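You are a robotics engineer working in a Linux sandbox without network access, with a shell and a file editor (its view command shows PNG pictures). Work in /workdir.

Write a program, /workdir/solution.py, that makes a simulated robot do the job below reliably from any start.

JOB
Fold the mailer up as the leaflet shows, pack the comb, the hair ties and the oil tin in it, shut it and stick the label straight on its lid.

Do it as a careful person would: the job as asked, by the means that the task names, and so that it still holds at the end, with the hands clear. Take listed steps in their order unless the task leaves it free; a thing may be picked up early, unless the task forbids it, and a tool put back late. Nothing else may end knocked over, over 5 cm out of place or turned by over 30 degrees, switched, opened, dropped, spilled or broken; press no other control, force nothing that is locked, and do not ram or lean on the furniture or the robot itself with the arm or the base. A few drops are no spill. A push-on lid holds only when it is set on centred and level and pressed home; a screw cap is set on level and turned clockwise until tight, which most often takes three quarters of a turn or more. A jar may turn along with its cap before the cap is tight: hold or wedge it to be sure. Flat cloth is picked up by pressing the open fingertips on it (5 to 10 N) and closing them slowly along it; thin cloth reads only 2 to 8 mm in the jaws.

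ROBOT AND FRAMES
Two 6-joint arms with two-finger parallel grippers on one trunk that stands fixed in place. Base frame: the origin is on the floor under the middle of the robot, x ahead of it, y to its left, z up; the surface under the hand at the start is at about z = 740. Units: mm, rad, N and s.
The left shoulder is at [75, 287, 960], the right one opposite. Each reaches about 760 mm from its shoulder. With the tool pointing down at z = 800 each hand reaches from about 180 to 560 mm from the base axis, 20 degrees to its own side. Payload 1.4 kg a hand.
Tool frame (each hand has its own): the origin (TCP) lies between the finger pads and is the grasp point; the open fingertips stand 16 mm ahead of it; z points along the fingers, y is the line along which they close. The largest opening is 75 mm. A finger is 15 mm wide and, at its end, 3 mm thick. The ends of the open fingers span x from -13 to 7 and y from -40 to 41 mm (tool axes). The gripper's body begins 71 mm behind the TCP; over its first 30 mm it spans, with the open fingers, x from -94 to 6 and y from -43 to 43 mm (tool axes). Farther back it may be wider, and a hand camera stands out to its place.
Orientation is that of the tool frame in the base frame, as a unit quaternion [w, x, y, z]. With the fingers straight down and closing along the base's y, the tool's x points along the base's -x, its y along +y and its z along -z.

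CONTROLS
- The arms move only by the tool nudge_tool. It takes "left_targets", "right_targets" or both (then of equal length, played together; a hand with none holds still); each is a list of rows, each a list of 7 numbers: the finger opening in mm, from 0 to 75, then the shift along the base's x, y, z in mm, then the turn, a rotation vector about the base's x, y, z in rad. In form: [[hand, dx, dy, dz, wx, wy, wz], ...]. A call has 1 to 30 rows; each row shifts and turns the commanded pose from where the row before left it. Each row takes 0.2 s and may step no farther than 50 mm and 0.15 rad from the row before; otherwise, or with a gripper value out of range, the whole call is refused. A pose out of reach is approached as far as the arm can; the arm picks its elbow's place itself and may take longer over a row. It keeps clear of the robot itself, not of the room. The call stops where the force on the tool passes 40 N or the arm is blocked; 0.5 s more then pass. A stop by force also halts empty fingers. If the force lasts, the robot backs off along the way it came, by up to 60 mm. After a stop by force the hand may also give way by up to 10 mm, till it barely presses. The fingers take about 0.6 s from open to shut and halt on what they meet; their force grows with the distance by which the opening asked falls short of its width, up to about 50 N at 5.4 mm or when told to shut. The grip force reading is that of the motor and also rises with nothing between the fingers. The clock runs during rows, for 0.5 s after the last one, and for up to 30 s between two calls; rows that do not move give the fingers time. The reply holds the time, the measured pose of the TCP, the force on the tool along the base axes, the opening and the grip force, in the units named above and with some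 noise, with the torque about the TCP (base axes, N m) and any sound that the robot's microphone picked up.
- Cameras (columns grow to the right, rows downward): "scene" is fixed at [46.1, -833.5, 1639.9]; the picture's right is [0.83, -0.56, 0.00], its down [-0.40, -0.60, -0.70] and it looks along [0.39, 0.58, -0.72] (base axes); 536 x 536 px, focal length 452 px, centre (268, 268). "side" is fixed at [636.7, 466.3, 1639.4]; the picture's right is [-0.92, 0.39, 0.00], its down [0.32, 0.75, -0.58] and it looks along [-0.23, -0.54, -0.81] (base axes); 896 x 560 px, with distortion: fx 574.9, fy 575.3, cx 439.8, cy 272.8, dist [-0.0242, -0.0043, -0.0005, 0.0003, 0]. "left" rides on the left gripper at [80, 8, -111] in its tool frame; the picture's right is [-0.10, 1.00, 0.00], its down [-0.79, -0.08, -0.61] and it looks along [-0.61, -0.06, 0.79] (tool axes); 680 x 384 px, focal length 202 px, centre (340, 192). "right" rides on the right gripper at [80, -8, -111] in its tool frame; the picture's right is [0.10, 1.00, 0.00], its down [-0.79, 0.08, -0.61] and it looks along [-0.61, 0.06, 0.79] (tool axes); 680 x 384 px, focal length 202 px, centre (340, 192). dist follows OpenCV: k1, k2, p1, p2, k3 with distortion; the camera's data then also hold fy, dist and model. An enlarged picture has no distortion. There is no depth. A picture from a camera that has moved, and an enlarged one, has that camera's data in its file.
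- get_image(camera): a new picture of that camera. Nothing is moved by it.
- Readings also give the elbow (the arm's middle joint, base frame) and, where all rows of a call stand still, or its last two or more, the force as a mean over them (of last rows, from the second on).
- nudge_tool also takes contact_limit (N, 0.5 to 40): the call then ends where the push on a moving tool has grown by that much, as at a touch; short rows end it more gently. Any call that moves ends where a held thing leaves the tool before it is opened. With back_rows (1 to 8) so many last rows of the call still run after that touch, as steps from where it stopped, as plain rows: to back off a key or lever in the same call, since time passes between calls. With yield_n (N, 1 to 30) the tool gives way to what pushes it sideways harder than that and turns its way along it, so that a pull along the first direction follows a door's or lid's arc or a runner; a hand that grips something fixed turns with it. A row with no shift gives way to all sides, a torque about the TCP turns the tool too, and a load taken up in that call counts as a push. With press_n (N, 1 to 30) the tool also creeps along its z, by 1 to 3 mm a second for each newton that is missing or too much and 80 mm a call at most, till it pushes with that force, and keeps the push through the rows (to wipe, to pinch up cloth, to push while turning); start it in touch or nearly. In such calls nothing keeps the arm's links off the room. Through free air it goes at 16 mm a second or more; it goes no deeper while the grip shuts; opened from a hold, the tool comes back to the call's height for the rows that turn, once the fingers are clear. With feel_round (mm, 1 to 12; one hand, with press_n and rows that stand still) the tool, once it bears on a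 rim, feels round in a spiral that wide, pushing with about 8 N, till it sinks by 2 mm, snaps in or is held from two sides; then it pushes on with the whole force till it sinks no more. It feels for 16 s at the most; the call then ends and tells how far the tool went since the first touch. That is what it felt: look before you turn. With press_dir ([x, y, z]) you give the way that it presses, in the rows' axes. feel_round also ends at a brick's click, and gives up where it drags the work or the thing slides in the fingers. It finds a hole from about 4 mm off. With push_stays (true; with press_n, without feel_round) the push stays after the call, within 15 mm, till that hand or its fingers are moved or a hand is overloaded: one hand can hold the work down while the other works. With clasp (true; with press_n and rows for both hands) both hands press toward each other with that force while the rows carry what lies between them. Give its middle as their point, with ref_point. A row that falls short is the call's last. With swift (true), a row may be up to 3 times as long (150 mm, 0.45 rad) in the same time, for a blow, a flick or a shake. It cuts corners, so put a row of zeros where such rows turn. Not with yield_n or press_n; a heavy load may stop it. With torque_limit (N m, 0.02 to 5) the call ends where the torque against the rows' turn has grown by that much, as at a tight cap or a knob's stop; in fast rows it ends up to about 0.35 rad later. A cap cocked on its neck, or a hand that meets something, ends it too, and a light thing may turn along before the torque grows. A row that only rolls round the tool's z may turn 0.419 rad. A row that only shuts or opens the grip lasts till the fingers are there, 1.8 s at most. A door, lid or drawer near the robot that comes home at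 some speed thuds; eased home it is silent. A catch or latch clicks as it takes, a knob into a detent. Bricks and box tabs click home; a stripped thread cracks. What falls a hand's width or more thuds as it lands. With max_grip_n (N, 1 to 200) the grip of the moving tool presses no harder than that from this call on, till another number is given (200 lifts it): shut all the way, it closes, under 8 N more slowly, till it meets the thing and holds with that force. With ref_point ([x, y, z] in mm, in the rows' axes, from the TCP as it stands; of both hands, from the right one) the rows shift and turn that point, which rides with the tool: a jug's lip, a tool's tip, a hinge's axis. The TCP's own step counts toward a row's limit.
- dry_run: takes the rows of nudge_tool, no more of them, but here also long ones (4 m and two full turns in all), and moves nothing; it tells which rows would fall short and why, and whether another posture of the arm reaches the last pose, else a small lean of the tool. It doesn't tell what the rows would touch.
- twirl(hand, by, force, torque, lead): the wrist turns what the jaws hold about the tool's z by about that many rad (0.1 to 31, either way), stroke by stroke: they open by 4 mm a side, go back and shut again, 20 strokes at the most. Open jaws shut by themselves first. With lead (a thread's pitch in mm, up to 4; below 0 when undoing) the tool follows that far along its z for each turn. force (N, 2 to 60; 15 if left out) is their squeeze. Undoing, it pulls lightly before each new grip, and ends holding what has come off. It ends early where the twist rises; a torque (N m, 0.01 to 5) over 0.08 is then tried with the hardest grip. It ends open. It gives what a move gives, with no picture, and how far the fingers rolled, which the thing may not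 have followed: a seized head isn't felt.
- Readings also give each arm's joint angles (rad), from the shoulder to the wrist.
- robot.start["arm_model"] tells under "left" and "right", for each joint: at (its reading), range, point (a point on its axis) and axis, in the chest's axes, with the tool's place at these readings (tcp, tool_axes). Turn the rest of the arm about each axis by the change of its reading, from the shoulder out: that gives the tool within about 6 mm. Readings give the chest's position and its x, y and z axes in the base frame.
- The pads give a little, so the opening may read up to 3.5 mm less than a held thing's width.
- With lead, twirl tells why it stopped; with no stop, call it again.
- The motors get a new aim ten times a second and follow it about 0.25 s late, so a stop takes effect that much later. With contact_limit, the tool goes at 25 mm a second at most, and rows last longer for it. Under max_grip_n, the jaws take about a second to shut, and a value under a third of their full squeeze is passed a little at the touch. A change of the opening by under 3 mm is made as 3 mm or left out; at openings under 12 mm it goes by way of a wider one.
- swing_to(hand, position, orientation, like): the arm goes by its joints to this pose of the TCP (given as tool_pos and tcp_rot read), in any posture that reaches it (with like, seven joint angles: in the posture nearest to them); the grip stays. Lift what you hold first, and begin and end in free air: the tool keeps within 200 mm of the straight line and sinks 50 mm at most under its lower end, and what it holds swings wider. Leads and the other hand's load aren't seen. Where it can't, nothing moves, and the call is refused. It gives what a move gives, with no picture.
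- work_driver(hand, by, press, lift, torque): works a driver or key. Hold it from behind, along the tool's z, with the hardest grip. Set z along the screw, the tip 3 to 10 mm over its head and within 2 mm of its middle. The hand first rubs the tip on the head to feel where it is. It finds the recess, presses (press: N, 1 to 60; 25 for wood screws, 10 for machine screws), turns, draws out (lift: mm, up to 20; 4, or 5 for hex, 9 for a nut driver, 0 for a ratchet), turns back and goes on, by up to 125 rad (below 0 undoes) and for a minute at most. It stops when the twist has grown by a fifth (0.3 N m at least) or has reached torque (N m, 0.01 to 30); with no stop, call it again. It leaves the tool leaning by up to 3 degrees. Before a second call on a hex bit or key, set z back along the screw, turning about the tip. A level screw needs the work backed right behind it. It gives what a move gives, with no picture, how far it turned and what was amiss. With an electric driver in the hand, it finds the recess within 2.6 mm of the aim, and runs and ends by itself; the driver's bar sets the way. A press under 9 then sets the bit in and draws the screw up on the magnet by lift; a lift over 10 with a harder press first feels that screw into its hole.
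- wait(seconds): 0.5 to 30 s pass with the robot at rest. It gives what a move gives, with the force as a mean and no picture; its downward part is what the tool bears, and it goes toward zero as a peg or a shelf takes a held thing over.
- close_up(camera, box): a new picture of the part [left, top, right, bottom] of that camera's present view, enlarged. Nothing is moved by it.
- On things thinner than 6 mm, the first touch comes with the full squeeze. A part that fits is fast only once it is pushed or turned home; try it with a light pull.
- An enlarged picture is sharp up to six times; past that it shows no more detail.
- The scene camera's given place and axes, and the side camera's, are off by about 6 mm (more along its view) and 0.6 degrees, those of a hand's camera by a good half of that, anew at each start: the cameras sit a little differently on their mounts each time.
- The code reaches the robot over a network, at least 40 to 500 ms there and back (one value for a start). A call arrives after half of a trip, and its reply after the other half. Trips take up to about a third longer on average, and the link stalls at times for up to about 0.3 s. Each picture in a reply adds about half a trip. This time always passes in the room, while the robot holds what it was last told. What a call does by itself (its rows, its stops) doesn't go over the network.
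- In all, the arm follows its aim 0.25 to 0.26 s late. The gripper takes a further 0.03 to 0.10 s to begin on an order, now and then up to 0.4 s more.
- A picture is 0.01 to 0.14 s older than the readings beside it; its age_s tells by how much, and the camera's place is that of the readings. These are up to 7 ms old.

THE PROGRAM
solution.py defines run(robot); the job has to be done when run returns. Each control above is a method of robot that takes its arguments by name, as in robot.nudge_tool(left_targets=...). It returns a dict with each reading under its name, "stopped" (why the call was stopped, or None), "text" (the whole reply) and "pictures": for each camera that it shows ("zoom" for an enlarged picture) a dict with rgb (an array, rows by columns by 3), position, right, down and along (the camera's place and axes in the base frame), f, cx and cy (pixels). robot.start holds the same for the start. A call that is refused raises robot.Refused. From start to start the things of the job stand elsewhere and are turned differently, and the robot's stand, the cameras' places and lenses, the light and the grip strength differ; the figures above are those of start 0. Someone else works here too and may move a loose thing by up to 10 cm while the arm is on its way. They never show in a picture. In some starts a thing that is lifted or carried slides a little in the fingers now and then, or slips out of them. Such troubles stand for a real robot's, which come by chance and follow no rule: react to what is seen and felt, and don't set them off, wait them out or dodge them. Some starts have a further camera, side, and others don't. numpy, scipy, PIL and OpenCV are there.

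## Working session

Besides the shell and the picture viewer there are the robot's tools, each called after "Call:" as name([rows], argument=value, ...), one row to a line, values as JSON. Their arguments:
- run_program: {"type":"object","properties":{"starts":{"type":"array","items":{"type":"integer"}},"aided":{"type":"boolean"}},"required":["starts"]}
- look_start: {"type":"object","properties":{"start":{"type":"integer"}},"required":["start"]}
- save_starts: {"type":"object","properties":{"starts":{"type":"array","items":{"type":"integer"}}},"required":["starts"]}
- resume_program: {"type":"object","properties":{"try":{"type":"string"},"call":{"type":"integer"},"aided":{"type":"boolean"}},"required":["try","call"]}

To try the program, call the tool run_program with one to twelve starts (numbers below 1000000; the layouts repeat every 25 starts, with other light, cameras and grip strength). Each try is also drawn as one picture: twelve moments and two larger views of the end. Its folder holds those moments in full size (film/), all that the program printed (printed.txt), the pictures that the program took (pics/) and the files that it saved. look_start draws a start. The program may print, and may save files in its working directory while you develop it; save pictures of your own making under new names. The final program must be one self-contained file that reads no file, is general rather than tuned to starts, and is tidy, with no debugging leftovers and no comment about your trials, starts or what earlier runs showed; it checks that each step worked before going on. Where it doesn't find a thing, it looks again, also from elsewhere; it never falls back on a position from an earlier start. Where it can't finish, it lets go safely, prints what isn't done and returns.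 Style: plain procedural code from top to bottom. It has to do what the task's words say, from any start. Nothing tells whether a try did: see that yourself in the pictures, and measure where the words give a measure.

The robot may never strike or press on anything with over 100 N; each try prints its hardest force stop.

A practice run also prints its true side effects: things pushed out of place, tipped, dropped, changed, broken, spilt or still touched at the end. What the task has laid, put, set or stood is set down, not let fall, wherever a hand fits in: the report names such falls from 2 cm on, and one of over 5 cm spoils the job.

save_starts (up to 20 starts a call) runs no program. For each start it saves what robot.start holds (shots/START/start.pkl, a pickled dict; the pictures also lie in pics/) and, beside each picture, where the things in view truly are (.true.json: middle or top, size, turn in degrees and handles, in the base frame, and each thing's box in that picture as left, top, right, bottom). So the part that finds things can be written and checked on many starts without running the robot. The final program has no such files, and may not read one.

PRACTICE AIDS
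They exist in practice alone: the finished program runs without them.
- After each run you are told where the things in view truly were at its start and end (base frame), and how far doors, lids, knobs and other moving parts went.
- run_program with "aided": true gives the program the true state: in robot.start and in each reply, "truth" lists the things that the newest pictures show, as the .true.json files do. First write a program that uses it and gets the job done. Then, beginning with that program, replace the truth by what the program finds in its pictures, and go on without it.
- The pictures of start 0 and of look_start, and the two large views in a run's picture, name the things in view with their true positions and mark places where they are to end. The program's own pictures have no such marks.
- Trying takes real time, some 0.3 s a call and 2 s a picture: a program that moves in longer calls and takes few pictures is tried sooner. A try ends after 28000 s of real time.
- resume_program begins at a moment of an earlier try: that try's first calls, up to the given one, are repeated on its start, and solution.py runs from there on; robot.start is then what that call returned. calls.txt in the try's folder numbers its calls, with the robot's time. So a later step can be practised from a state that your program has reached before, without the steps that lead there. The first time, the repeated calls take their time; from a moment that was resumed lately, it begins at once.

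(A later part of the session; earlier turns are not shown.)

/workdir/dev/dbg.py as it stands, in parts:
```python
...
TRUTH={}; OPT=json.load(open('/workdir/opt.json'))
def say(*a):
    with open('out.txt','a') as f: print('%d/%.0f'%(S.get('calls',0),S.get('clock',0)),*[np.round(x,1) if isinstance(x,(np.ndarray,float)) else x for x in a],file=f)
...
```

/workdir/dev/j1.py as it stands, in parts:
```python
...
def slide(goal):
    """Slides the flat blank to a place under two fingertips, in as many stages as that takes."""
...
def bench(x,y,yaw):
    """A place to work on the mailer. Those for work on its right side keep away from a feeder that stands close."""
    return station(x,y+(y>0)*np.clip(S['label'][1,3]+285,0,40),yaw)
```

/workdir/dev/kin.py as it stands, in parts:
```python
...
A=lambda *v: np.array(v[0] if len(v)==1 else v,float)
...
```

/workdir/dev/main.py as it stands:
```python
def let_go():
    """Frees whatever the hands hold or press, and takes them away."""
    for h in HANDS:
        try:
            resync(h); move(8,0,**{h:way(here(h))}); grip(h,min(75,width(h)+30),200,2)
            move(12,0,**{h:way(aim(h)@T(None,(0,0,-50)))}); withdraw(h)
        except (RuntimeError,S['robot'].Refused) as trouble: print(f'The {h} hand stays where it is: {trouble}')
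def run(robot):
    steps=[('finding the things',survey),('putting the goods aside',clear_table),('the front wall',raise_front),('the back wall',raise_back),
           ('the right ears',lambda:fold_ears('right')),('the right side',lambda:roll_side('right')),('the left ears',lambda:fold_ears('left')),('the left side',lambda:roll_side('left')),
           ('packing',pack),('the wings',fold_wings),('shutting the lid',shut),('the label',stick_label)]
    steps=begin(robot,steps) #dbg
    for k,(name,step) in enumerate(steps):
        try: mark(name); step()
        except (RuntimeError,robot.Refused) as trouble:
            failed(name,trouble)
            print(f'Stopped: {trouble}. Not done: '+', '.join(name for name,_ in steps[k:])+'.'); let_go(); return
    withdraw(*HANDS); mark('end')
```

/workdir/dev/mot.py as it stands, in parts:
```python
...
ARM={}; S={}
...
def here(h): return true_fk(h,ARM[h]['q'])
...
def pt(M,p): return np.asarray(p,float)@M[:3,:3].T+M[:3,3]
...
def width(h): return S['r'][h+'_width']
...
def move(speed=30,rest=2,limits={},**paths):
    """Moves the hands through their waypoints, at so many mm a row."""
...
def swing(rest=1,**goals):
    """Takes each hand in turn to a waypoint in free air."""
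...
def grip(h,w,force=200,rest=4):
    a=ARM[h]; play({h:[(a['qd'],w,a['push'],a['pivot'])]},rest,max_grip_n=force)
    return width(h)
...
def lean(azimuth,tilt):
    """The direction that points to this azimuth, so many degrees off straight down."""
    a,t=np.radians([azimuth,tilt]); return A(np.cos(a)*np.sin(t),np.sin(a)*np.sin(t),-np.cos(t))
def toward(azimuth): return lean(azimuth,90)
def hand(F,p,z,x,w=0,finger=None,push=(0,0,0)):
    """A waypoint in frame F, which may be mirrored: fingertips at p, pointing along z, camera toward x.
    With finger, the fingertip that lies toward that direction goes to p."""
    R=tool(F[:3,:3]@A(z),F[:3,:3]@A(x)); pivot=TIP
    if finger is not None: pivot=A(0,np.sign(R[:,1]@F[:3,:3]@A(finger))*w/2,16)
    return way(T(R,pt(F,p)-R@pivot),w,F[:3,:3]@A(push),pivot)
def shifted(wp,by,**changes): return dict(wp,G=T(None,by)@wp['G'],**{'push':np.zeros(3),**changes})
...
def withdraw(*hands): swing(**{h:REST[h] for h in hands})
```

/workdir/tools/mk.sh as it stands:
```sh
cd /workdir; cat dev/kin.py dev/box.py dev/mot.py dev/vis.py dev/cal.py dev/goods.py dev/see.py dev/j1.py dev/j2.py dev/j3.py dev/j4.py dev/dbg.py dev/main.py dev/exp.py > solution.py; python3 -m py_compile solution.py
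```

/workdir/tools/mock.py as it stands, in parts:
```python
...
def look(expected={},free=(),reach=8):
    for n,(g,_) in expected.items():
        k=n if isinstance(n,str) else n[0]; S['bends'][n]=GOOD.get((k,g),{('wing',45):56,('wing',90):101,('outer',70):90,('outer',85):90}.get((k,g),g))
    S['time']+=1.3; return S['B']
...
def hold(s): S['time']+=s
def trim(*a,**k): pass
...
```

```bash
cd /workdir && python3 tools/log.py 082_start201 'anchor' | cut -c1-150
```

```text
== 082_start201
177/281 anchor l [47 38 -1] e [-3 -2 -4] F [0 1 22] w 0.0 o [-1 -2 2] B [1 1 0] 
182/288 TRY 0 5 0 0
185/294 down [76.9 -133.7 -3.3] tilt -0.3 F [-0.5 -1. 2.5] fw -0.0 0
186/297 touch [76.2 -124.5 -0.1] tilt 0.3 F [-0.9 -7.2 0.3] fw -0.0 0
187/299 2 [76.9 -124.4 0.8] tilt 0.4 F [-0.7 -4. -2. ] fw 0.7 0
188/300 4 [72.8 -81. 19. ] tilt 8.9 F [0.6 0. -1.5] fw 0.6 0
189/302 5 [72.8 -81. 19. ] tilt 8.9 F [0.3 0.1 -1.1] fw 0.6 0
190/304 6 [72.8 -81. 19. ] tilt 8.9 F [-0.9 0.9 -0.6] fw 0.6 0
191/306 TRY 0 5 1 0
194/312 down [78.1 -133. -1.2] tilt -0.1 F [-0.4 0.2 1.1] fw 0.6 0
195/314 touch [77.4 -124.2 0. ] tilt 0.4 F [-0.5 -7.6 -0.2] fw 0.4 0
196/316 2 [76.5 -124.2 1.7] tilt -1.4 F [0.3 -8.3 0.1] fw 1.9 0
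197/318 4 [76.8 -124.2 3. ] tilt -3.3 F [0.1 -7.5 0.2] fw 3.0 0
198/320 5 [77.3 -124.3 4.1] tilt -4.2 F [0.5 -7.6 0.3] fw 4.1 0
199/322 6 [77.3 -124.2 4.5] tilt -5.0 F [-0.4 -7.5 -0.6] fw 4.4 0
200/324 7 [77.3 -124.3 4.7] tilt -6.2 F [-0.9 -7.5 0.4] fw 4.7 0
201/325 8 [77.2 -124.4 5.6] tilt -7.4 F [-0.1 -8.5 0. ] fw 5.7 0
202/327 10 [77.2 -124.5 7. ] tilt -9.7 F [-0.2 -9. 0.7] fw 6.8 0
203/330 12 [76.5 -124.4 8.5] tilt -11.6 F [-0.3 -8.7 -2.5] fw 8.1 0
204/332 15 [73.8 -82.3 16.1] tilt -6.3 F [-0.8 -2.3 0.7] fw -0.0 0
205/334 TRY -6 5 1 0
210/343 down [78.6 -132.6 -0.7] tilt -5.9 F [-0.3 0.8 1. ] fw -0.0 0
211/345 touch [78.2 -124.3 -0.4] tilt -5.6 F [0.6 -6.8 1.1] fw 0.1 0
212/347 2 [78.2 -124.3 0.7] tilt -7.3 F [0.3 -8.8 0.6] fw 1.3 0
213/350 4 [77.9 -124.8 2.9] tilt -9.6 F [-0.1 -8.5 -0.8] fw 3.0 0
214/351 5 [78.4 -124.8 3.4] tilt -10.3 F [-0.2 -7.5 -0.1] fw 3.6 0
215/353 6 [78.4 -125.5 3.2] tilt -11.5 F [0.2 -8.4 -0.3] fw 3.6 0
216/355 7 [78.3 -124.4 4.8] tilt -12.5 F [0.2 -8.8 -0.2] fw 4.7 0
217/356 8 [78.7 -124.8 5.6] tilt -13.5 F [0.7 -8.7 -0.6] fw 5.7 0
218/358 10 [78.6 -123.9 6.6] tilt -15.7 F [-0.6 -8.6 -0.3] fw 6.4 0
219/360 12 [75.3 -83.6 11.5] tilt -9.4 F [-0.7 -2.9 0.7] fw 0.2 0
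220/363 TRY 0 3 0 0
222/367 down [77.3 -130.8 -1.7] tilt -0.0 F [1.4 -0.2 0.6] fw 0.2 0
223/370 touch [77.8 -125.4 -1.4] tilt 0.1 F [-0.1 -6. 0.3] fw -0.0 0
224/372 2 [77.7 -124.5 0.9] tilt 0.2 F [0.2 -3.2 -2.5] fw 0.9 0
225/373 4 [77.7 -124. 2.2] tilt 0.3 F [-1. -1.9 -3.8] fw 2.4 0
226/375 5 [77.7 -123.9 3.5] tilt 0.3 F [0.1 -2.7 -2.6] fw 3.2 0
227/376 6 [77.7 -124.2 3.9] tilt 0.3 F [-0.2 -3.1 -2.5] fw 3.7 0
228/378 7 [77.6 -123.8 4.2] tilt 0.3 F [0.5 -2.7 -2.3] fw 4.1 0
229/379 8 [78.3 -123.8 5.5] tilt 0.2 F [-0.5 -1.9 -2.9] fw 5.3 0
230/381 10 [76.4 -100.9 18.1] tilt 4.6 F [0.1 -0.2 -1.4] fw 0.4 0
231/383 TRY 5 5 0 40
234/389 down [78.2 -127.5 -2.2] tilt 4.9 F [-0.4 0.8 0.4] fw 0.4 0
235/392 touch [77.7 -122.2 -1.7] tilt 5.1 F [-0.4 -8.1 1.4] fw 0.3 0
236/394 2 [77.9 -120.7 -0.1] tilt 5.3 F [-1.3 -5.3 -2.6] fw 0.4 0
237/396 4 [78. -121.1 1.5] tilt 5.3 F [-0.4 -4.9 -2.4] fw 1.9 0
238/397 5 [77.9 -120.5 1.9] tilt 5.3 F [-0.8 -5.2 -2. ] fw 2.1 0
239/398 6 [77.9 -120.5 2.5] tilt 5.3 F [-1. -5.2 -3.2] fw 2.7 0
240/400 7 [78. -120.8 3.2] tilt 5.3 F [-0.4 -4.9 -2.9] fw 3.5 0
241/402 8 [75.1 -78. 22.3] tilt 13.8 F [-0.4 -0.2 -0.3] fw 1.1 0
242/404 TRY 5 5 0.3 40
245/410 down [78.4 -129.6 -2.6] tilt 4.7 F [0.2 -1.1 3.5] fw 1.0 0
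246/412 touch [78.8 -121.2 -1.9] tilt 5.1 F [-0.5 -7.8 1.2] fw -0.0 0
247/414 2 [78.4 -120.5 -0.1] tilt 4.9 F [-0.8 -7.2 -1.5] fw 0.9 0
248/416 4 [78.8 -121.4 1. ] tilt 4.3 F [-0.2 -6.8 -0.5] fw 2.6 0
249/417 5 [76.9 -100.4 7.2] tilt 7.4 F [-1. -1. 0.5] fw 1.2 0
250/419 6 [75.5 -81.1 11.3] tilt 11.0 F [0.2 -1.1 -0.5] fw 1.2 0
251/420 7 [75.5 -80.7 11.6] tilt 11.0 F [0.2 -1.2 0.6] fw 1.2 0
```

```bash
cd /workdir && cat > dev/exp.py <<'E'
def fine(tag,h):
    I=np.linalg.inv(S['B']); z=I[:3,:3]@here(h)[:3,2]; w=width(h); a=TRUTH['mailer front wall']['now']
    P=sorted([pt(I@here(h),(0,s*w/2,16)) for s in (1,-1)],key=lambda p:p[1])
    say(tag,'B',P[0][1:],'A',P[1][1:],'roll',np.degrees(np.arctan2(-z[1],-z[2])),'F',(I[:3,:3]@A(S['r'][h+'_ft_force']))[1:],'w',w,S['r'][h+'_finger_force'],'fw',a,'slip',P[0][2]-55*np.sin(np.radians(a)))
def h_try(mode,G,N=17,steps=(-1,3,6,9,12),side=0,r0=-5):
    h='left'
    def at(roll,w=75,push=N,ask=None,side=0): return dict(hand(S['B'],(0,min(-48,w-114),3),lean(-90,roll),toward(180),w,(0,1,0),(0,side,-push)),w=w if ask is None else ask)
    say('TRY',mode,G,N,side)
    g=at(r0,75,0); move(12,2,left=[shifted(g,(0,0,40))]); grip(h,75,200,2)
    move(12,2,left=[shifted(g,(0,0,11))]); trim(h); move(3,0,left=[g,at(r0)])
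    move(3,2,left=[at(r0,w) for w in (72,69,66,63,60)]); fine('shut',h)
    ask=57
    if mode=='force': ask=40; grip(h,ask,G,4); fine('grip',h)
    if side: move(3,2,left=at(r0,60,ask=ask,side=side)); fine('side',h)
    for a in steps:
        move(2,1,left=at(a,60,ask=ask,side=side)); fine(a,h)
        if TRUTH['mailer front wall']['now']<min(a-5,2): break
    move(3,0,left=at(a,60,ask=ask)); grip(h,66,200,1); move(8,0,left=[shifted(at(a,66),(0,0,20)),shifted(g,(0,0,40),w=75)])
def raise_front():
    slide(bench(375,50,-50)); withdraw('right')
    swing(2,left=hand(S['B'],(0,-48,63),lean(-90,-5),toward(180),75,(0,1,0))); look()
    for k in (dict(mode='pos',G=0),dict(mode='force',G=5),dict(mode='force',G=8),dict(mode='force',G=12,N=22),dict(mode='pos',G=0,side=4),dict(mode='force',G=8,side=5,N=20),dict(mode='force',G=3)):
        h_try(**k); look({'front':(0,3)})
    raise SystemExit
E
sh tools/mk.sh
```

```text
(no output)
```

Call:
resume_program(try="080_start201", call=114, aided=true)

```text
start 201: the program ran to its end; ended at 535 s after 202 calls; force stops 0; side effects: none; picture: runs/083_start201/film.png
truly, at the start (base frame, mm): mailer middle [413.0, -140.0, 741.0], turned -100.0 degrees; comb middle [575.0, 231.0, 748.0], turned 58.0 degrees; mailer inside top [417.0, -141.0, 743.0], turned -100.0 degrees; hair ties middle [382.0, 171.0, 748.0], turned -10.0 degrees; oil tin middle [404.0, 289.0, 749.0], turned 98.0 degrees; label middle [590.0, -444.0, 815.0], turned -73.0 degrees; mailer right front ear middle [303.0, -243.0, 741.0], turned to -0.0 degrees (shut 90.0, open 0.0); mailer right outer wall middle [389.0, -269.0, 741.0], turned to -0.0 degrees (shut 90.0, open 0.0); mailer front wall middle [323.0, -124.0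, 741.0], turned to 0.0 degrees (shut 90.0, open 0.0); mailer right wall top middle [383.0, -304.0, 741.0], turned to 0.0 degrees (shut 90.0, open 0.0); mailer right inner wall middle [377.0, -339.0, 741.0], turned to 0.0 degrees (shut 90.0, open 0.0); mailer right back ear middle [480.0, -276.0, 741.0], turned to 0.0 degrees (shut 90.0, open 0.0); mailer back wall middle [503.0, -157.0, 741.0], turned to -0.0 degrees (shut 90.0, open 0.0); mailer left front ear middle [346.0, -5.0, 741.0], turned to -0.0 degrees (shut 90.0, open 0.0); mailer left outer wall middle [437.0, -11.0, 741.0], turned to -0.0 degrees (shut 90.0, open 0.0); mailer right lid wing middle [572.0, -282.0, 741.0], turned to 0.0 degrees (shut 90.0, open 0.0)
truly, at the end (base frame, mm): mailer middle [389.0, 50.0, 742.0], turned -52.0 degrees; comb middle [564.0, 443.0, 748.0], turned 9.0 degrees; mailer inside top [392.0, 53.0, 743.0], turned -52.0 degrees; hair ties middle [344.0, 448.0, 748.0], turned 33.0 degrees; oil tin middle [448.0, 447.0, 749.0], turned 108.0 degrees; label middle [590.0, -444.0, 815.0], turned -73.0 degrees; mailer front wall middle [316.0, -5.0, 742.0], turned to 0.1 degrees (shut 90.0, open 0.0); mailer right front ear middle [391.0, -101.0, 742.0], turned to 0.3 degrees (shut 90.0, open 0.0); mailer left front ear middle [243.0, 91.0, 742.0], turned to 0.3 degrees (shut 90.0, open 0.0); mailer right outer wall middle [469.0, -54.0, 742.0], turned to 0.2 degrees (shut 90.0, open 0.0); mailer left outer wall middle [309.0, 154.0, 742.0], turned to 0.2 degrees (shut 90.0, open 0.0); mailer back wall middle [462.0, 106.0, 742.0], turned to -0.0 degrees (shut 90.0, open 0.0); mailer right wall top middle [490.0, -82.0, 742.0], turned to 0.0 degrees (shut 90.0, open 0.0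); mailer left wall top middle [287.0, 183.0, 742.0], turned to 0.1 degrees (shut 90.0, open 0.0); mailer right back ear middle [534.0, 9.0, 742.0], turned to 0.2 degrees (shut 90.0, open 0.0); mailer left back ear middle [386.0, 201.0, 742.0], turned to 0.2 degrees (shut 90.0, open 0.0)
truly, parts that move: mailer right front ear turns from 90 (shut) to 0 (open) degrees: -0 at the start, -0 to 0.3 on the way, 0.3 at the end; mailer right outer wall turns from 90 (shut) to 0 (open) degrees: -0 at the start, -0 to 0.5 on the way, 0.2 at the end; mailer front wall turns from 90 (shut) to 0 (open) degrees: 0 at the start, 0 to 14.8 on the way, 0.1 at the end; mailer right wall top turns from 90 (shut) to 0 (open) degrees: 0 at the start, 0 to 0.1 on the way, 0 at the end; mailer right inner wall turns from 90 (shut) to 0 (open) degrees: 0 at the start, 0 to 0 on the way, -0 at the end; mailer right back ear turns from 90 (shut) to 0 (open) degrees: 0 at the start, 0 to 0.2 on the way, 0.2 at the end; mailer back wall turns from 90 (shut) to 0 (open) degrees: -0 at the start, -0.2 to -0 on the way, -0 at the end; mailer left front ear turns from 90 (shut) to 0 (open) degrees: -0 at the start, -0 to 0.3 on the way, 0.3 at the end
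```

```bash
cd /workdir && python3 tools/log.py 083_start201 'TRY' | cut -c1-150
```

```text
== 083_start201
175/274 TRY pos 0 17 0
183/292 shut B [-121.7 -4.2] A [-60.8 -1.7] roll -2.3 F [0.9 17.2] w 61.0 4.1 fw 0.1 slip -4.3
184/294 -1 B [-118.3 -1.8] A [-60.6 -0.8] roll -1.0 F [-1.6 13.7] w 57.7 4.2 fw 1.4 slip -3.1
185/296 3 B [-117.8 2.5] A [-60.2 -0.2] roll 2.7 F [-1.6 12.7] w 57.7 3.7 fw 5.4 slip -2.7
186/298 6 B [-116.2 5.6] A [-59.1 -0.3] roll 5.9 F [-2. 10.9] w 57.4 2.6 fw 8.6 slip -2.6
187/300 9 B [-115.7 7.9] A [-59.8 -0.7] roll 8.8 F [-1. 13.9] w 56.6 0.0 fw 0.0 slip 7.9
194/305 LOOK13 scrilesi r8 n628 s0.92 b1.0 mv [0 -1 0] err [-1 0 0] front -0(0)/0
194/305 TRY force 5 17 0
201/321 shut B [-122.1 -4. ] A [-61.3 -1.6] roll -2.3 F [-0.3 17.4] w 60.8 4.4 fw 0.1 slip -4.1
202/327 grip B [-122.1 -4. ] A [-61.3 -1.6] roll -2.3 F [0.9 16.7] w 60.8 4.2 fw 0.1 slip -4.1
203/330 -1 B [-117. -1.9] A [-59.3 -1. ] roll -1.0 F [-1. 13.2] w 57.7 6.9 fw 1.4 slip -3.3
204/332 3 B [-117.1 2.2] A [-59.7 -0.5] roll 2.7 F [-1.3 12. ] w 57.4 6.7 fw 5.1 slip -2.7
205/334 6 B [-117. 6.2] A [-59.9 0.2] roll 6.0 F [-1.1 11.1] w 57.4 5.7 fw 8.7 slip -2.1
206/336 9 B [-115.8 7.4] A [-59.1 -1. ] roll 8.4 F [-1.6 12.2] w 57.4 4.5 fw 11.2 slip -3.2
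207/338 12 B [-115.9 9.7] A [-59.9 -1.5] roll 11.3 F [-2.4 16.4] w 57.1 4.7 fw 14.0 slip -3.6
214/343 LOOK14 scrilesi r8 n626 s0.91 b1.0 mv [0 -1 0] err [-1 0 0] front -1(0)/0
214/343 TRY force 8 17 0
222/360 shut B [-121.8 -4. ] A [-61.7 -1.5] roll -2.4 F [1.9 16.6] w 60.2 3.6 fw 0.1 slip -4.1
223/367 grip B [-119.2 -4. ] A [-70. -1.6] roll -2.8 F [0.2 17. ] w 49.3 5.7 fw 0.0 slip -4.0
224/369 -1 B [-117.4 -0.3] A [-68.1 0. ] roll -0.4 F [-2.8 12.2] w 49.3 5.0 fw 2.3 slip -2.6
225/371 3 B [-116.8 3. ] A [-67.6 -0.1] roll 3.6 F [-2.2 14.1] w 49.3 5.3 fw 6.3 slip -3.0
226/373 6 B [-116.1 6.3] A [-67.1 0.9] roll 6.3 F [-1.6 10.5] w 49.3 5.3 fw 9.0 slip -2.3
227/376 9 B [-108.7 6.3] A [-68.7 -0.6] roll 9.7 F [-1.3 11.8] w 40.6 0.0 fw 0.0 slip 6.3
234/381 LOOK15 scrilesi r8 n630 s0.92 b1.0 mv [0 0 0] err [-1 -1 0] front -0(0)/0
234/381 TRY force 12 22 0
241/397 shut B [-122. -4.9] A [-60.5 -2.5] roll -2.2 F [2.3 20.9] w 61.6 8.5 fw 0.4 slip -5.2
242/403 grip B [-122.1 -4.6] A [-68.9 -2.3] roll -2.4 F [0.9 22.2] w 53.2 11.8 fw 0.4 slip -5.0
243/405 -1 B [-119.2 -1.6] A [-66. -1.6] roll -0.0 F [-1.9 16.6] w 53.2 10.9 fw 2.6 slip -4.1
244/408 3 B [-118.2 2.5] A [-65.1 -1. ] roll 3.8 F [-1.8 15.6] w 53.2 11.1 fw 6.5 slip -3.7
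245/410 6 B [-117.5 4.9] A [-64.7 -0.8] roll 6.2 F [-2.7 14.1] w 53.2 10.6 fw 9.0 slip -3.7
246/412 9 B [-117.3 7.3] A [-64.8 -1.1] roll 9.1 F [-2. 17.6] w 53.2 10.9 fw 11.9 slip -4.0
247/414 12 B [-117. 9.8] A [-65. -1.3] roll 12.2 F [-3.1 20.8] w 53.2 10.8 fw 14.8 slip -4.2
254/419 LOOK16 scrilesi r8 n634 s0.90 b1.0 mv [0 0 0] err [-1 -1 0] front -0(0)/0
254/419 TRY pos 0 17 4
262/436 shut B [-122.7 -4. ] A [-61.4 -1.6] roll -2.2 F [0.6 17.1] w 61.3 5.2 fw 0.2 slip -4.2
263/438 side B [-117.2 -4. ] A [-59. -1.] roll -2.9 F [-1.9 17. ] w 58.2 5.0 fw 0.3 slip -4.2
264/440 -1 B [-115.2 -1.7] A [-57.2 -0.7] roll -1.0 F [-5.4 13.1] w 58.0 3.2 fw 2.0 slip -3.6
265/442 3 B [-114.8 2.2] A [-57.2 -0.3] roll 2.5 F [-6.1 10.6] w 57.7 2.4 fw 5.8 slip -3.4
266/444 6 B [-112.7 4.7] A [-55.2 -0.1] roll 4.8 F [-5.4 10.3] w 57.7 2.6 fw 8.0 slip -3.0
267/446 9 B [-110.5 6.4] A [-54.2 -1. ] roll 7.6 F [-4. 13.5] w 56.8 0.1 fw 0.0 slip 6.4
274/452 LOOK17 scrilesi r8 n627 s0.92 b1.0 mv [0 2 0] err [-1 -1 1] front -0(0)/0
274/452 TRY force 8 20 5
282/469 shut B [-121.9 -4.5] A [-60.3 -2.1] roll -2.2 F [0.9 21.2] w 61.6 6.4 fw 0.3 slip -4.8
283/476 grip B [-122.3 -4.5] A [-61.1 -2.1] roll -2.2 F [1.8 20.2] w 61.3 5.4 fw 0.2 slip -4.7
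284/478 side B [-117.1 -4.5] A [-55.9 -1.5] roll -2.7 F [-1.8 19.5] w 61.3 5.3 fw 0.2 slip -4.7
285/480 -1 B [-114.9 -2.1] A [-56.9 -0.8] roll -1.2 F [-5.5 14.7] w 58.0 5.1 fw 1.6 slip -3.6
286/483 3 B [-112.2 1.8] A [-57.4 -0.6] roll 2.5 F [-6.8 15.2] w 54.9 5.9 fw 5.3 slip -3.3
287/485 6 B [-102.5 3.4] A [-50.2 -0.5] roll 4.2 F [-4.2 12.9] w 52.4 8.5 fw 7.1 slip -3.4
288/487 9 B [-102.1 4.8] A [-50. -0.8] roll 6.1 F [-4. 15.8] w 52.4 8.2 fw 8.8 slip -3.6
289/489 12 B [-101.2 7.1] A [-49.8 -1. ] roll 8.9 F [-6. 18.8] w 52.1 7.7 fw 11.5 slip -3.9
296/495 LOOK18 scrilesi r8 n640 s0.92 b1.0 mv [-1 11 -1] err [-1 -1 0] front -0(0)/0
296/495 TRY force 3 17 0
304/512 shut B [-121.8 -3.8] A [-61. -1.4] roll -2.2 F [0.7 18.4] w 60.8 5.1 fw 0.2 slip -4.0
305/519 grip B [-121.4 -3.8] A [-60.7 -1.4] roll -2.3 F [1.2 18.8] w 60.8 4.4 fw 0.2 slip -4.0
306/521 -1 B [-118.1 -1.4] A [-57.6 -0.4] roll -0.9 F [-1.8 13.1] w 60.5 3.5 fw 1.6 slip -2.9
307/523 3 B [-117.9 3.7] A [-57.5 0.3] roll 3.2 F [-2.4 9.7] w 60.5 3.9 fw 6.2 slip -2.2
308/525 6 B [-117.3 5.3] A [-57.1 -0.6] roll 5.6 F [-1.9 11.3] w 60.5 2.4 fw 8.4 slip -2.8
309/527 9 B [-105.8 5.8] A [-59.5 -1.1] roll 8.5 F [-0.7 16.3] w 46.8 0.1 fw 0.1 slip 5.8
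316/532 LOOK19 scrilesi r8 n642 s0.91 b1.0 mv [0 -3 0] err [-1 -1 0] front -0(0)/0
```

```bash
cd /workdir
cat > dev/exp.py <<'E'
def fine(tag,h):
    I=np.linalg.inv(S['B']); z=I[:3,:3]@here(h)[:3,2]; w=width(h); a=TRUTH['mailer front wall']['now']
    P=sorted([pt(I@here(h),(0,s*w/2,16)) for s in (1,-1)],key=lambda p:p[1])
    say(tag,'B',P[0],'A',P[1][1:],'roll',np.degrees(np.arctan2(-z[1],-z[2])),'F',(I[:3,:3]@A(S['r'][h+'_ft_force']))[1:],'w',w,S['r'][h+'_finger_force'],'fw',a,'bite',P[0][2]-P[1][2]-58.5*np.sin(np.radians(a)))
def h_try(N,G,r0,pre,when,steps=(3,9)):
    h='left'
    def at(roll,w=75,push=N,ask=None): return dict(hand(S['B'],(0,min(-48,w-117.5),3),lean(-90,roll),toward(180),w,(0,1,0),(0,0,-push)),w=w if ask is None else ask)
    say('TRY',N,G,r0,pre,when)
    g=at(r0,75,0); move(12,2,left=[shifted(g,(0,0,40))]); grip(h,75,200,2)
    move(12,2,left=[shifted(g,(0,0,9))]); trim(h); move(3,0,left=[g,at(r0)]); fine('down',h)
    move(3,2,left=[at(r0,w) for w in pre]); fine('shut',h); w=pre[-1]
    if when==0: grip(h,45,G,2); fine('grip',h); w=width(h)
    move(2,1,left=at(-5,w,ask=ARM[h]['w'])); fine('dip',h)
    if when==2: move(2,1,left=at(1,w,ask=ARM[h]['w'])); fine('up',h)
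    if when: grip(h,45,G,2); fine('grip',h); w=width(h)
    for a in steps:
        move(3,1,left=at(a,w,push=np.interp(a,(15,34),(N,19)),ask=45)); fine(a,h)
        if TRUTH['mailer front wall']['now']<min(a-5,2): break
    if a>20: hold(7); fine('held',h)
    grip(h,70,200,1); move(8,0,left=[shifted(at(a,70),(0,0,20)),shifted(g,(0,0,40),w=75)])
def raise_front():
    slide(bench(375,50,-50)); withdraw('right')
    swing(2,left=hand(S['B'],(0,-48,63),lean(-90,-5),toward(180),75,(0,1,0))); look()
    for k in ((25,12,-2.5,(72,69),1),(25,12,-3,(72,69,66),2),(27,12,-2.5,(72,),0),(22,10,-2.5,(72,),0),(25,12,-2.5,(72,),0,(3,9,15,21,27,34))):
        h_try(*k); look({'front':(0,10)})
    raise SystemExit
E
sh tools/mk.sh
```

```text
(no output)
```

Call:
resume_program(try="080_start201", call=114, aided=true)

```text
start 201: the program ran to its end; ended at 467 s after 156 calls; force stops 0; side effects: none; picture: runs/084_start201/film.png
truly, at the start (base frame, mm): mailer middle [413.0, -140.0, 741.0], turned -100.0 degrees; comb middle [575.0, 231.0, 748.0], turned 58.0 degrees; mailer inside top [417.0, -141.0, 743.0], turned -100.0 degrees; hair ties middle [382.0, 171.0, 748.0], turned -10.0 degrees; oil tin middle [404.0, 289.0, 749.0], turned 98.0 degrees; label middle [590.0, -444.0, 815.0], turned -73.0 degrees; mailer right front ear middle [303.0, -243.0, 741.0], turned to -0.0 degrees (shut 90.0, open 0.0); mailer right outer wall middle [389.0, -269.0, 741.0], turned to -0.0 degrees (shut 90.0, open 0.0); mailer front wall middle [323.0, -124.0, 741.0], turned to 0.0 degrees (shut 90.0, open 0.0); mailer right wall top middle [383.0, -304.0, 741.0], turned to 0.0 degrees (shut 90.0, open 0.0); mailer right inner wall middle [377.0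, -339.0, 741.0], turned to 0.0 degrees (shut 90.0, open 0.0); mailer right back ear middle [480.0, -276.0, 741.0], turned to 0.0 degrees (shut 90.0, open 0.0); mailer back wall middle [503.0, -157.0, 741.0], turned to -0.0 degrees (shut 90.0, open 0.0); mailer left front ear middle [346.0, -5.0, 741.0], turned to -0.0 degrees (shut 90.0, open 0.0); mailer left outer wall middle [437.0, -11.0, 741.0], turned to -0.0 degrees (shut 90.0, open 0.0); mailer right lid wing middle [572.0, -282.0, 741.0], turned to 0.0 degrees (shut 90.0, open 0.0)
truly, at the end (base frame, mm): mailer middle [387.0, 48.0, 742.0], turned -52.0 degrees; comb middle [564.0, 443.0, 748.0], turned 9.0 degrees; mailer inside top [390.0, 50.0, 743.0], turned -52.0 degrees; hair ties middle [344.0, 448.0, 748.0], turned 33.0 degrees; oil tin middle [448.0, 447.0, 749.0], turned 108.0 degrees; label middle [590.0, -444.0, 815.0], turned -73.0 degrees; mailer front wall middle [315.0, -8.0, 750.0], turned to 15.7 degrees (shut 90.0, open 0.0); mailer right front ear middle [390.0, -103.0, 750.0], turned to 0.2 degrees (shut 90.0, open 0.0); mailer left front ear middle [242.0, 89.0, 750.0], turned to 0.0 degrees (shut 90.0, open 0.0); mailer right outer wall middle [467.0, -56.0, 742.0], turned to 0.0 degrees (shut 90.0, open 0.0); mailer left outer wall middle [306.0, 151.0, 742.0], turned to 0.0 degrees (shut 90.0, open 0.0); mailer back wall middle [459.0, 104.0, 742.0], turned to -0.0 degrees (shut 90.0, open 0.0); mailer right wall top middle [489.0, -84.0, 742.0], turned to 0.0 degrees (shut 90.0, open 0.0); mailer left wall top middle [284.0, 180.0, 742.0], turned to 0.1 degrees (shut 90.0, open 0.0); mailer right back ear middle [532.0, 7.0, 742.0], turned to 0.1 degrees (shut 90.0, open 0.0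); mailer left back ear middle [384.0, 199.0, 742.0], turned to 0.2 degrees (shut 90.0, open 0.0)
truly, parts that move: mailer right front ear turns from 90 (shut) to 0 (open) degrees: -0 at the start, -0 to 0.2 on the way, 0.2 at the end; mailer right outer wall turns from 90 (shut) to 0 (open) degrees: -0 at the start, -0 to 0.3 on the way, 0 at the end; mailer front wall turns from 90 (shut) to 0 (open) degrees: 0 at the start, 0 to 36 on the way, 15.7 at the end; mailer right wall top turns from 90 (shut) to 0 (open) degrees: 0 at the start, 0 to 0.1 on the way, 0 at the end; mailer right inner wall turns from 90 (shut) to 0 (open) degrees: 0 at the start, 0 to 0 on the way, 0 at the end; mailer right back ear turns from 90 (shut) to 0 (open) degrees: 0 at the start, 0 to 0.2 on the way, 0.1 at the end; mailer back wall turns from 90 (shut) to 0 (open) degrees: -0 at the start, -0.1 to -0 on the way, -0 at the end; mailer left front ear turns from 90 (shut) to 0 (open) degrees: -0 at the start, -0 to -0 on the way, 0 at the end
```

```bash
cd /workdir && python3 tools/log.py 084_start201 'TRY' | cut -c1-150
```

```text
== 084_start201
175/274 TRY 25 12 -2.5 (72, 69) 1
182/290 down B [-5.2 -128.3 -5.6] A [-53.4 -3.6] roll -1.5 F [0.4 27. ] w 75.0 0.0 fw 0.0 bite -2.0
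183/292 shut B [-4.7 -123.2 -6. ] A [-53.5 -3.9] roll -1.6 F [-0.3 26.1] w 69.7 3.0 fw 0.1 bite -2.1
184/293 dip B [-5.9 -125.5 -6.4] A [-56.2 -4.2] roll -1.8 F [1.3 27.5] w 69.4 2.7 fw 0.1 bite -2.3
185/300 grip B [-5.8 -123.9 -6.4] A [-61. -4.2] roll -2.0 F [1.5 27. ] w 63.0 7.9 fw 0.1 bite -2.3
186/302 3 B [-3.4 -119.3 1.1] A [-58.9 -1.7] roll 2.7 F [-1.5 19. ] w 60.5 8.2 fw 5.0 bite -2.3
187/304 9 B [-3.4 -117.2 6.3] A [-60.3 -1.9] roll 8.2 F [-1.9 20.5] w 57.4 7.3 fw 10.5 bite -2.4
193/309 LOOK13 scrilesi r8 n638 s0.92 b1.0 mv [0 -2 0] err [-1 0 1] front -1(0)/0
193/309 TRY 25 12 -3 (72, 69, 66) 2
200/324 down B [-2.5 -126.4 -5.5] A [-53.1 -3.5] roll -1.5 F [1.2 27. ] w 73.4 0.0 fw 0.0 bite -2.0
201/326 shut B [-2.4 -122.4 -5.6] A [-55.3 -3.5] roll -1.8 F [1.4 25.3] w 67.2 5.5 fw 0.1 bite -2.2
202/328 dip B [-2.3 -123. -5.1] A [-56.1 -3. ] roll -1.8 F [2.7 26.9] w 66.9 5.7 fw 0.1 bite -2.2
203/330 up B [-2.8 -118.2 -2. ] A [-51.6 -1.8] roll -0.1 F [-1. 18.8] w 66.6 3.1 fw 2.1 bite -2.3
204/337 grip B [-2.8 -118.2 -1.7] A [-54.1 -2. ] roll 0.3 F [-0.8 20. ] w 64.1 9.0 fw 2.7 bite -2.5
205/338 3 B [-2.8 -118.1 -0.2] A [-54. -2.3] roll 1.9 F [-1.7 19.9] w 64.1 8.3 fw 4.6 bite -2.6
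206/341 9 B [-1.9 -115.6 6.3] A [-55.6 -1.9] roll 7.8 F [-1.4 21.4] w 60.5 15.2 fw 10.4 bite -2.4
212/345 LOOK14 scrilesi r8 n638 s0.90 b1.0 mv [0 0 0] err [-1 -1 1] front -1(0)/0
212/345 TRY 27 12 -2.5 (72,) 0
219/361 down B [-3.9 -127.8 -6.1] A [-54.4 -4.3] roll -1.4 F [1.4 28.2] w 73.4 0.1 fw 0.0 bite -1.8
220/362 shut B [-4.2 -126.1 -6.8] A [-52.8 -5. ] roll -1.4 F [0. 27.6] w 73.4 0.1 fw 0.0 bite -1.8
221/369 grip B [-5.8 -119.5 -7. ] A [-54.5 -5.2] roll -1.7 F [-0.8 28.3] w 65.0 12.6 fw 0.3 bite -2.2
222/371 dip B [-3.6 -121.7 -5.9] A [-62.7 -3.6] roll -2.2 F [0.9 28.6] w 59.1 15.6 fw 0.3 bite -2.6
223/373 3 B [-2.3 -117.2 1.1] A [-59.6 -1.9] roll 3.0 F [-1.8 20.5] w 57.7 7.8 fw 5.7 bite -2.8
224/375 9 B [-3.2 -115.9 5.4] A [-62.7 -2.5] roll 8.5 F [-1.9 22.7] w 53.8 12.5 fw 10.3 bite -2.5
230/380 LOOK15 scrilesi r8 n632 s0.90 b1.0 mv [0 1 0] err [-1 -1 0] front -1(0)/0
230/380 TRY 22 10 -2.5 (72,) 0
236/394 down B [-3. -126.3 -4.5] A [-52.7 -2.4] roll -1.6 F [2.2 22.9] w 73.6 0.1 fw 0.0 bite -2.1
237/395 shut B [-3.8 -125. -4.8] A [-51.4 -2.7] roll -1.6 F [0.1 23.4] w 73.6 0.1 fw 0.0 bite -2.1
238/401 grip B [-3.9 -119.9 -5.1] A [-53.9 -3. ] roll -1.8 F [0.2 22.8] w 66.1 8.7 fw 0.1 bite -2.2
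239/403 dip B [-3.4 -123.1 -4.7] A [-57.4 -2.5] roll -1.9 F [2.5 23.5] w 65.8 7.2 fw 0.0 bite -2.2
240/405 3 B [-2.4 -117.6 2.5] A [-55.3 -0.4] roll 2.7 F [-1.3 14.4] w 62.4 6.2 fw 4.9 bite -2.1
241/408 9 B [-3.4 -104.9 5.1] A [-59.8 -1.3] roll 8.1 F [0.6 16.9] w 45.6 0.1 fw 0.3 bite 6.1
247/412 LOOK16 scrilesi r8 n642 s0.91 b1.0 mv [0 -1 0] err [-1 0 0] front -0(0)/0
247/412 TRY 25 12 -2.5 (72,) 0
254/428 down B [-4.2 -126.1 -6.7] A [-52.7 -4.8] roll -1.5 F [1. 26.8] w 73.4 0.0 fw 0.3 bite -2.3
255/429 shut B [-2.7 -125.3 -5.7] A [-52. -3.8] roll -1.5 F [0.2 26.8] w 73.4 0.0 fw 0.3 bite -2.3
256/436 grip B [-3.7 -119.5 -6. ] A [-53.7 -4.1] roll -1.6 F [-0.7 26.1] w 65.8 9.7 fw 0.2 bite -2.1
257/438 dip B [-2.7 -121.4 -5.7] A [-63.3 -3.4] roll -2.2 F [1.3 26.5] w 58.2 6.2 fw 0.2 bite -2.5
258/440 3 B [-2.5 -117.1 1.5] A [-63.2 -1.7] roll 3.4 F [-0.5 19. ] w 54.0 9.4 fw 5.6 bite -2.5
259/442 9 B [-3.4 -116.7 5.9] A [-63.3 -2.3] roll 8.8 F [-1.1 20.5] w 54.0 8.6 fw 10.9 bite -2.8
260/444 15 B [-3. -114.8 11.1] A [-62.7 -2.4] roll 14.5 F [-2.8 22.7] w 53.8 8.3 fw 16.9 bite -3.5
261/447 21 B [-3.1 -111.3 16.9] A [-60.9 -1.7] roll 20.3 F [-2.1 21.4] w 53.8 6.8 fw 22.8 bite -4.0
262/449 27 B [-2.1 -108.7 23. ] A [-61.1 -0.7] roll 26.4 F [-2.8 21.2] w 53.2 9.1 fw 28.8 bite -4.6
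263/451 34 B [-2. -104.8 28.7] A [-60.2 -0.4] roll 33.2 F [-1.6 18.7] w 53.2 8.9 fw 35.7 bite -5.0
264/459 held B [-2.6 -104.6 28.5] A [-60.2 -0.8] roll 33.5 F [-2.5 18.1] w 53.2 8.1 fw 36.0 bite -5.1
270/464 LOOK17 scrilesi r8 n640 s0.92 b1.0 mv [0 5 0] err [-1 -1 0] front 16(0)/16
```

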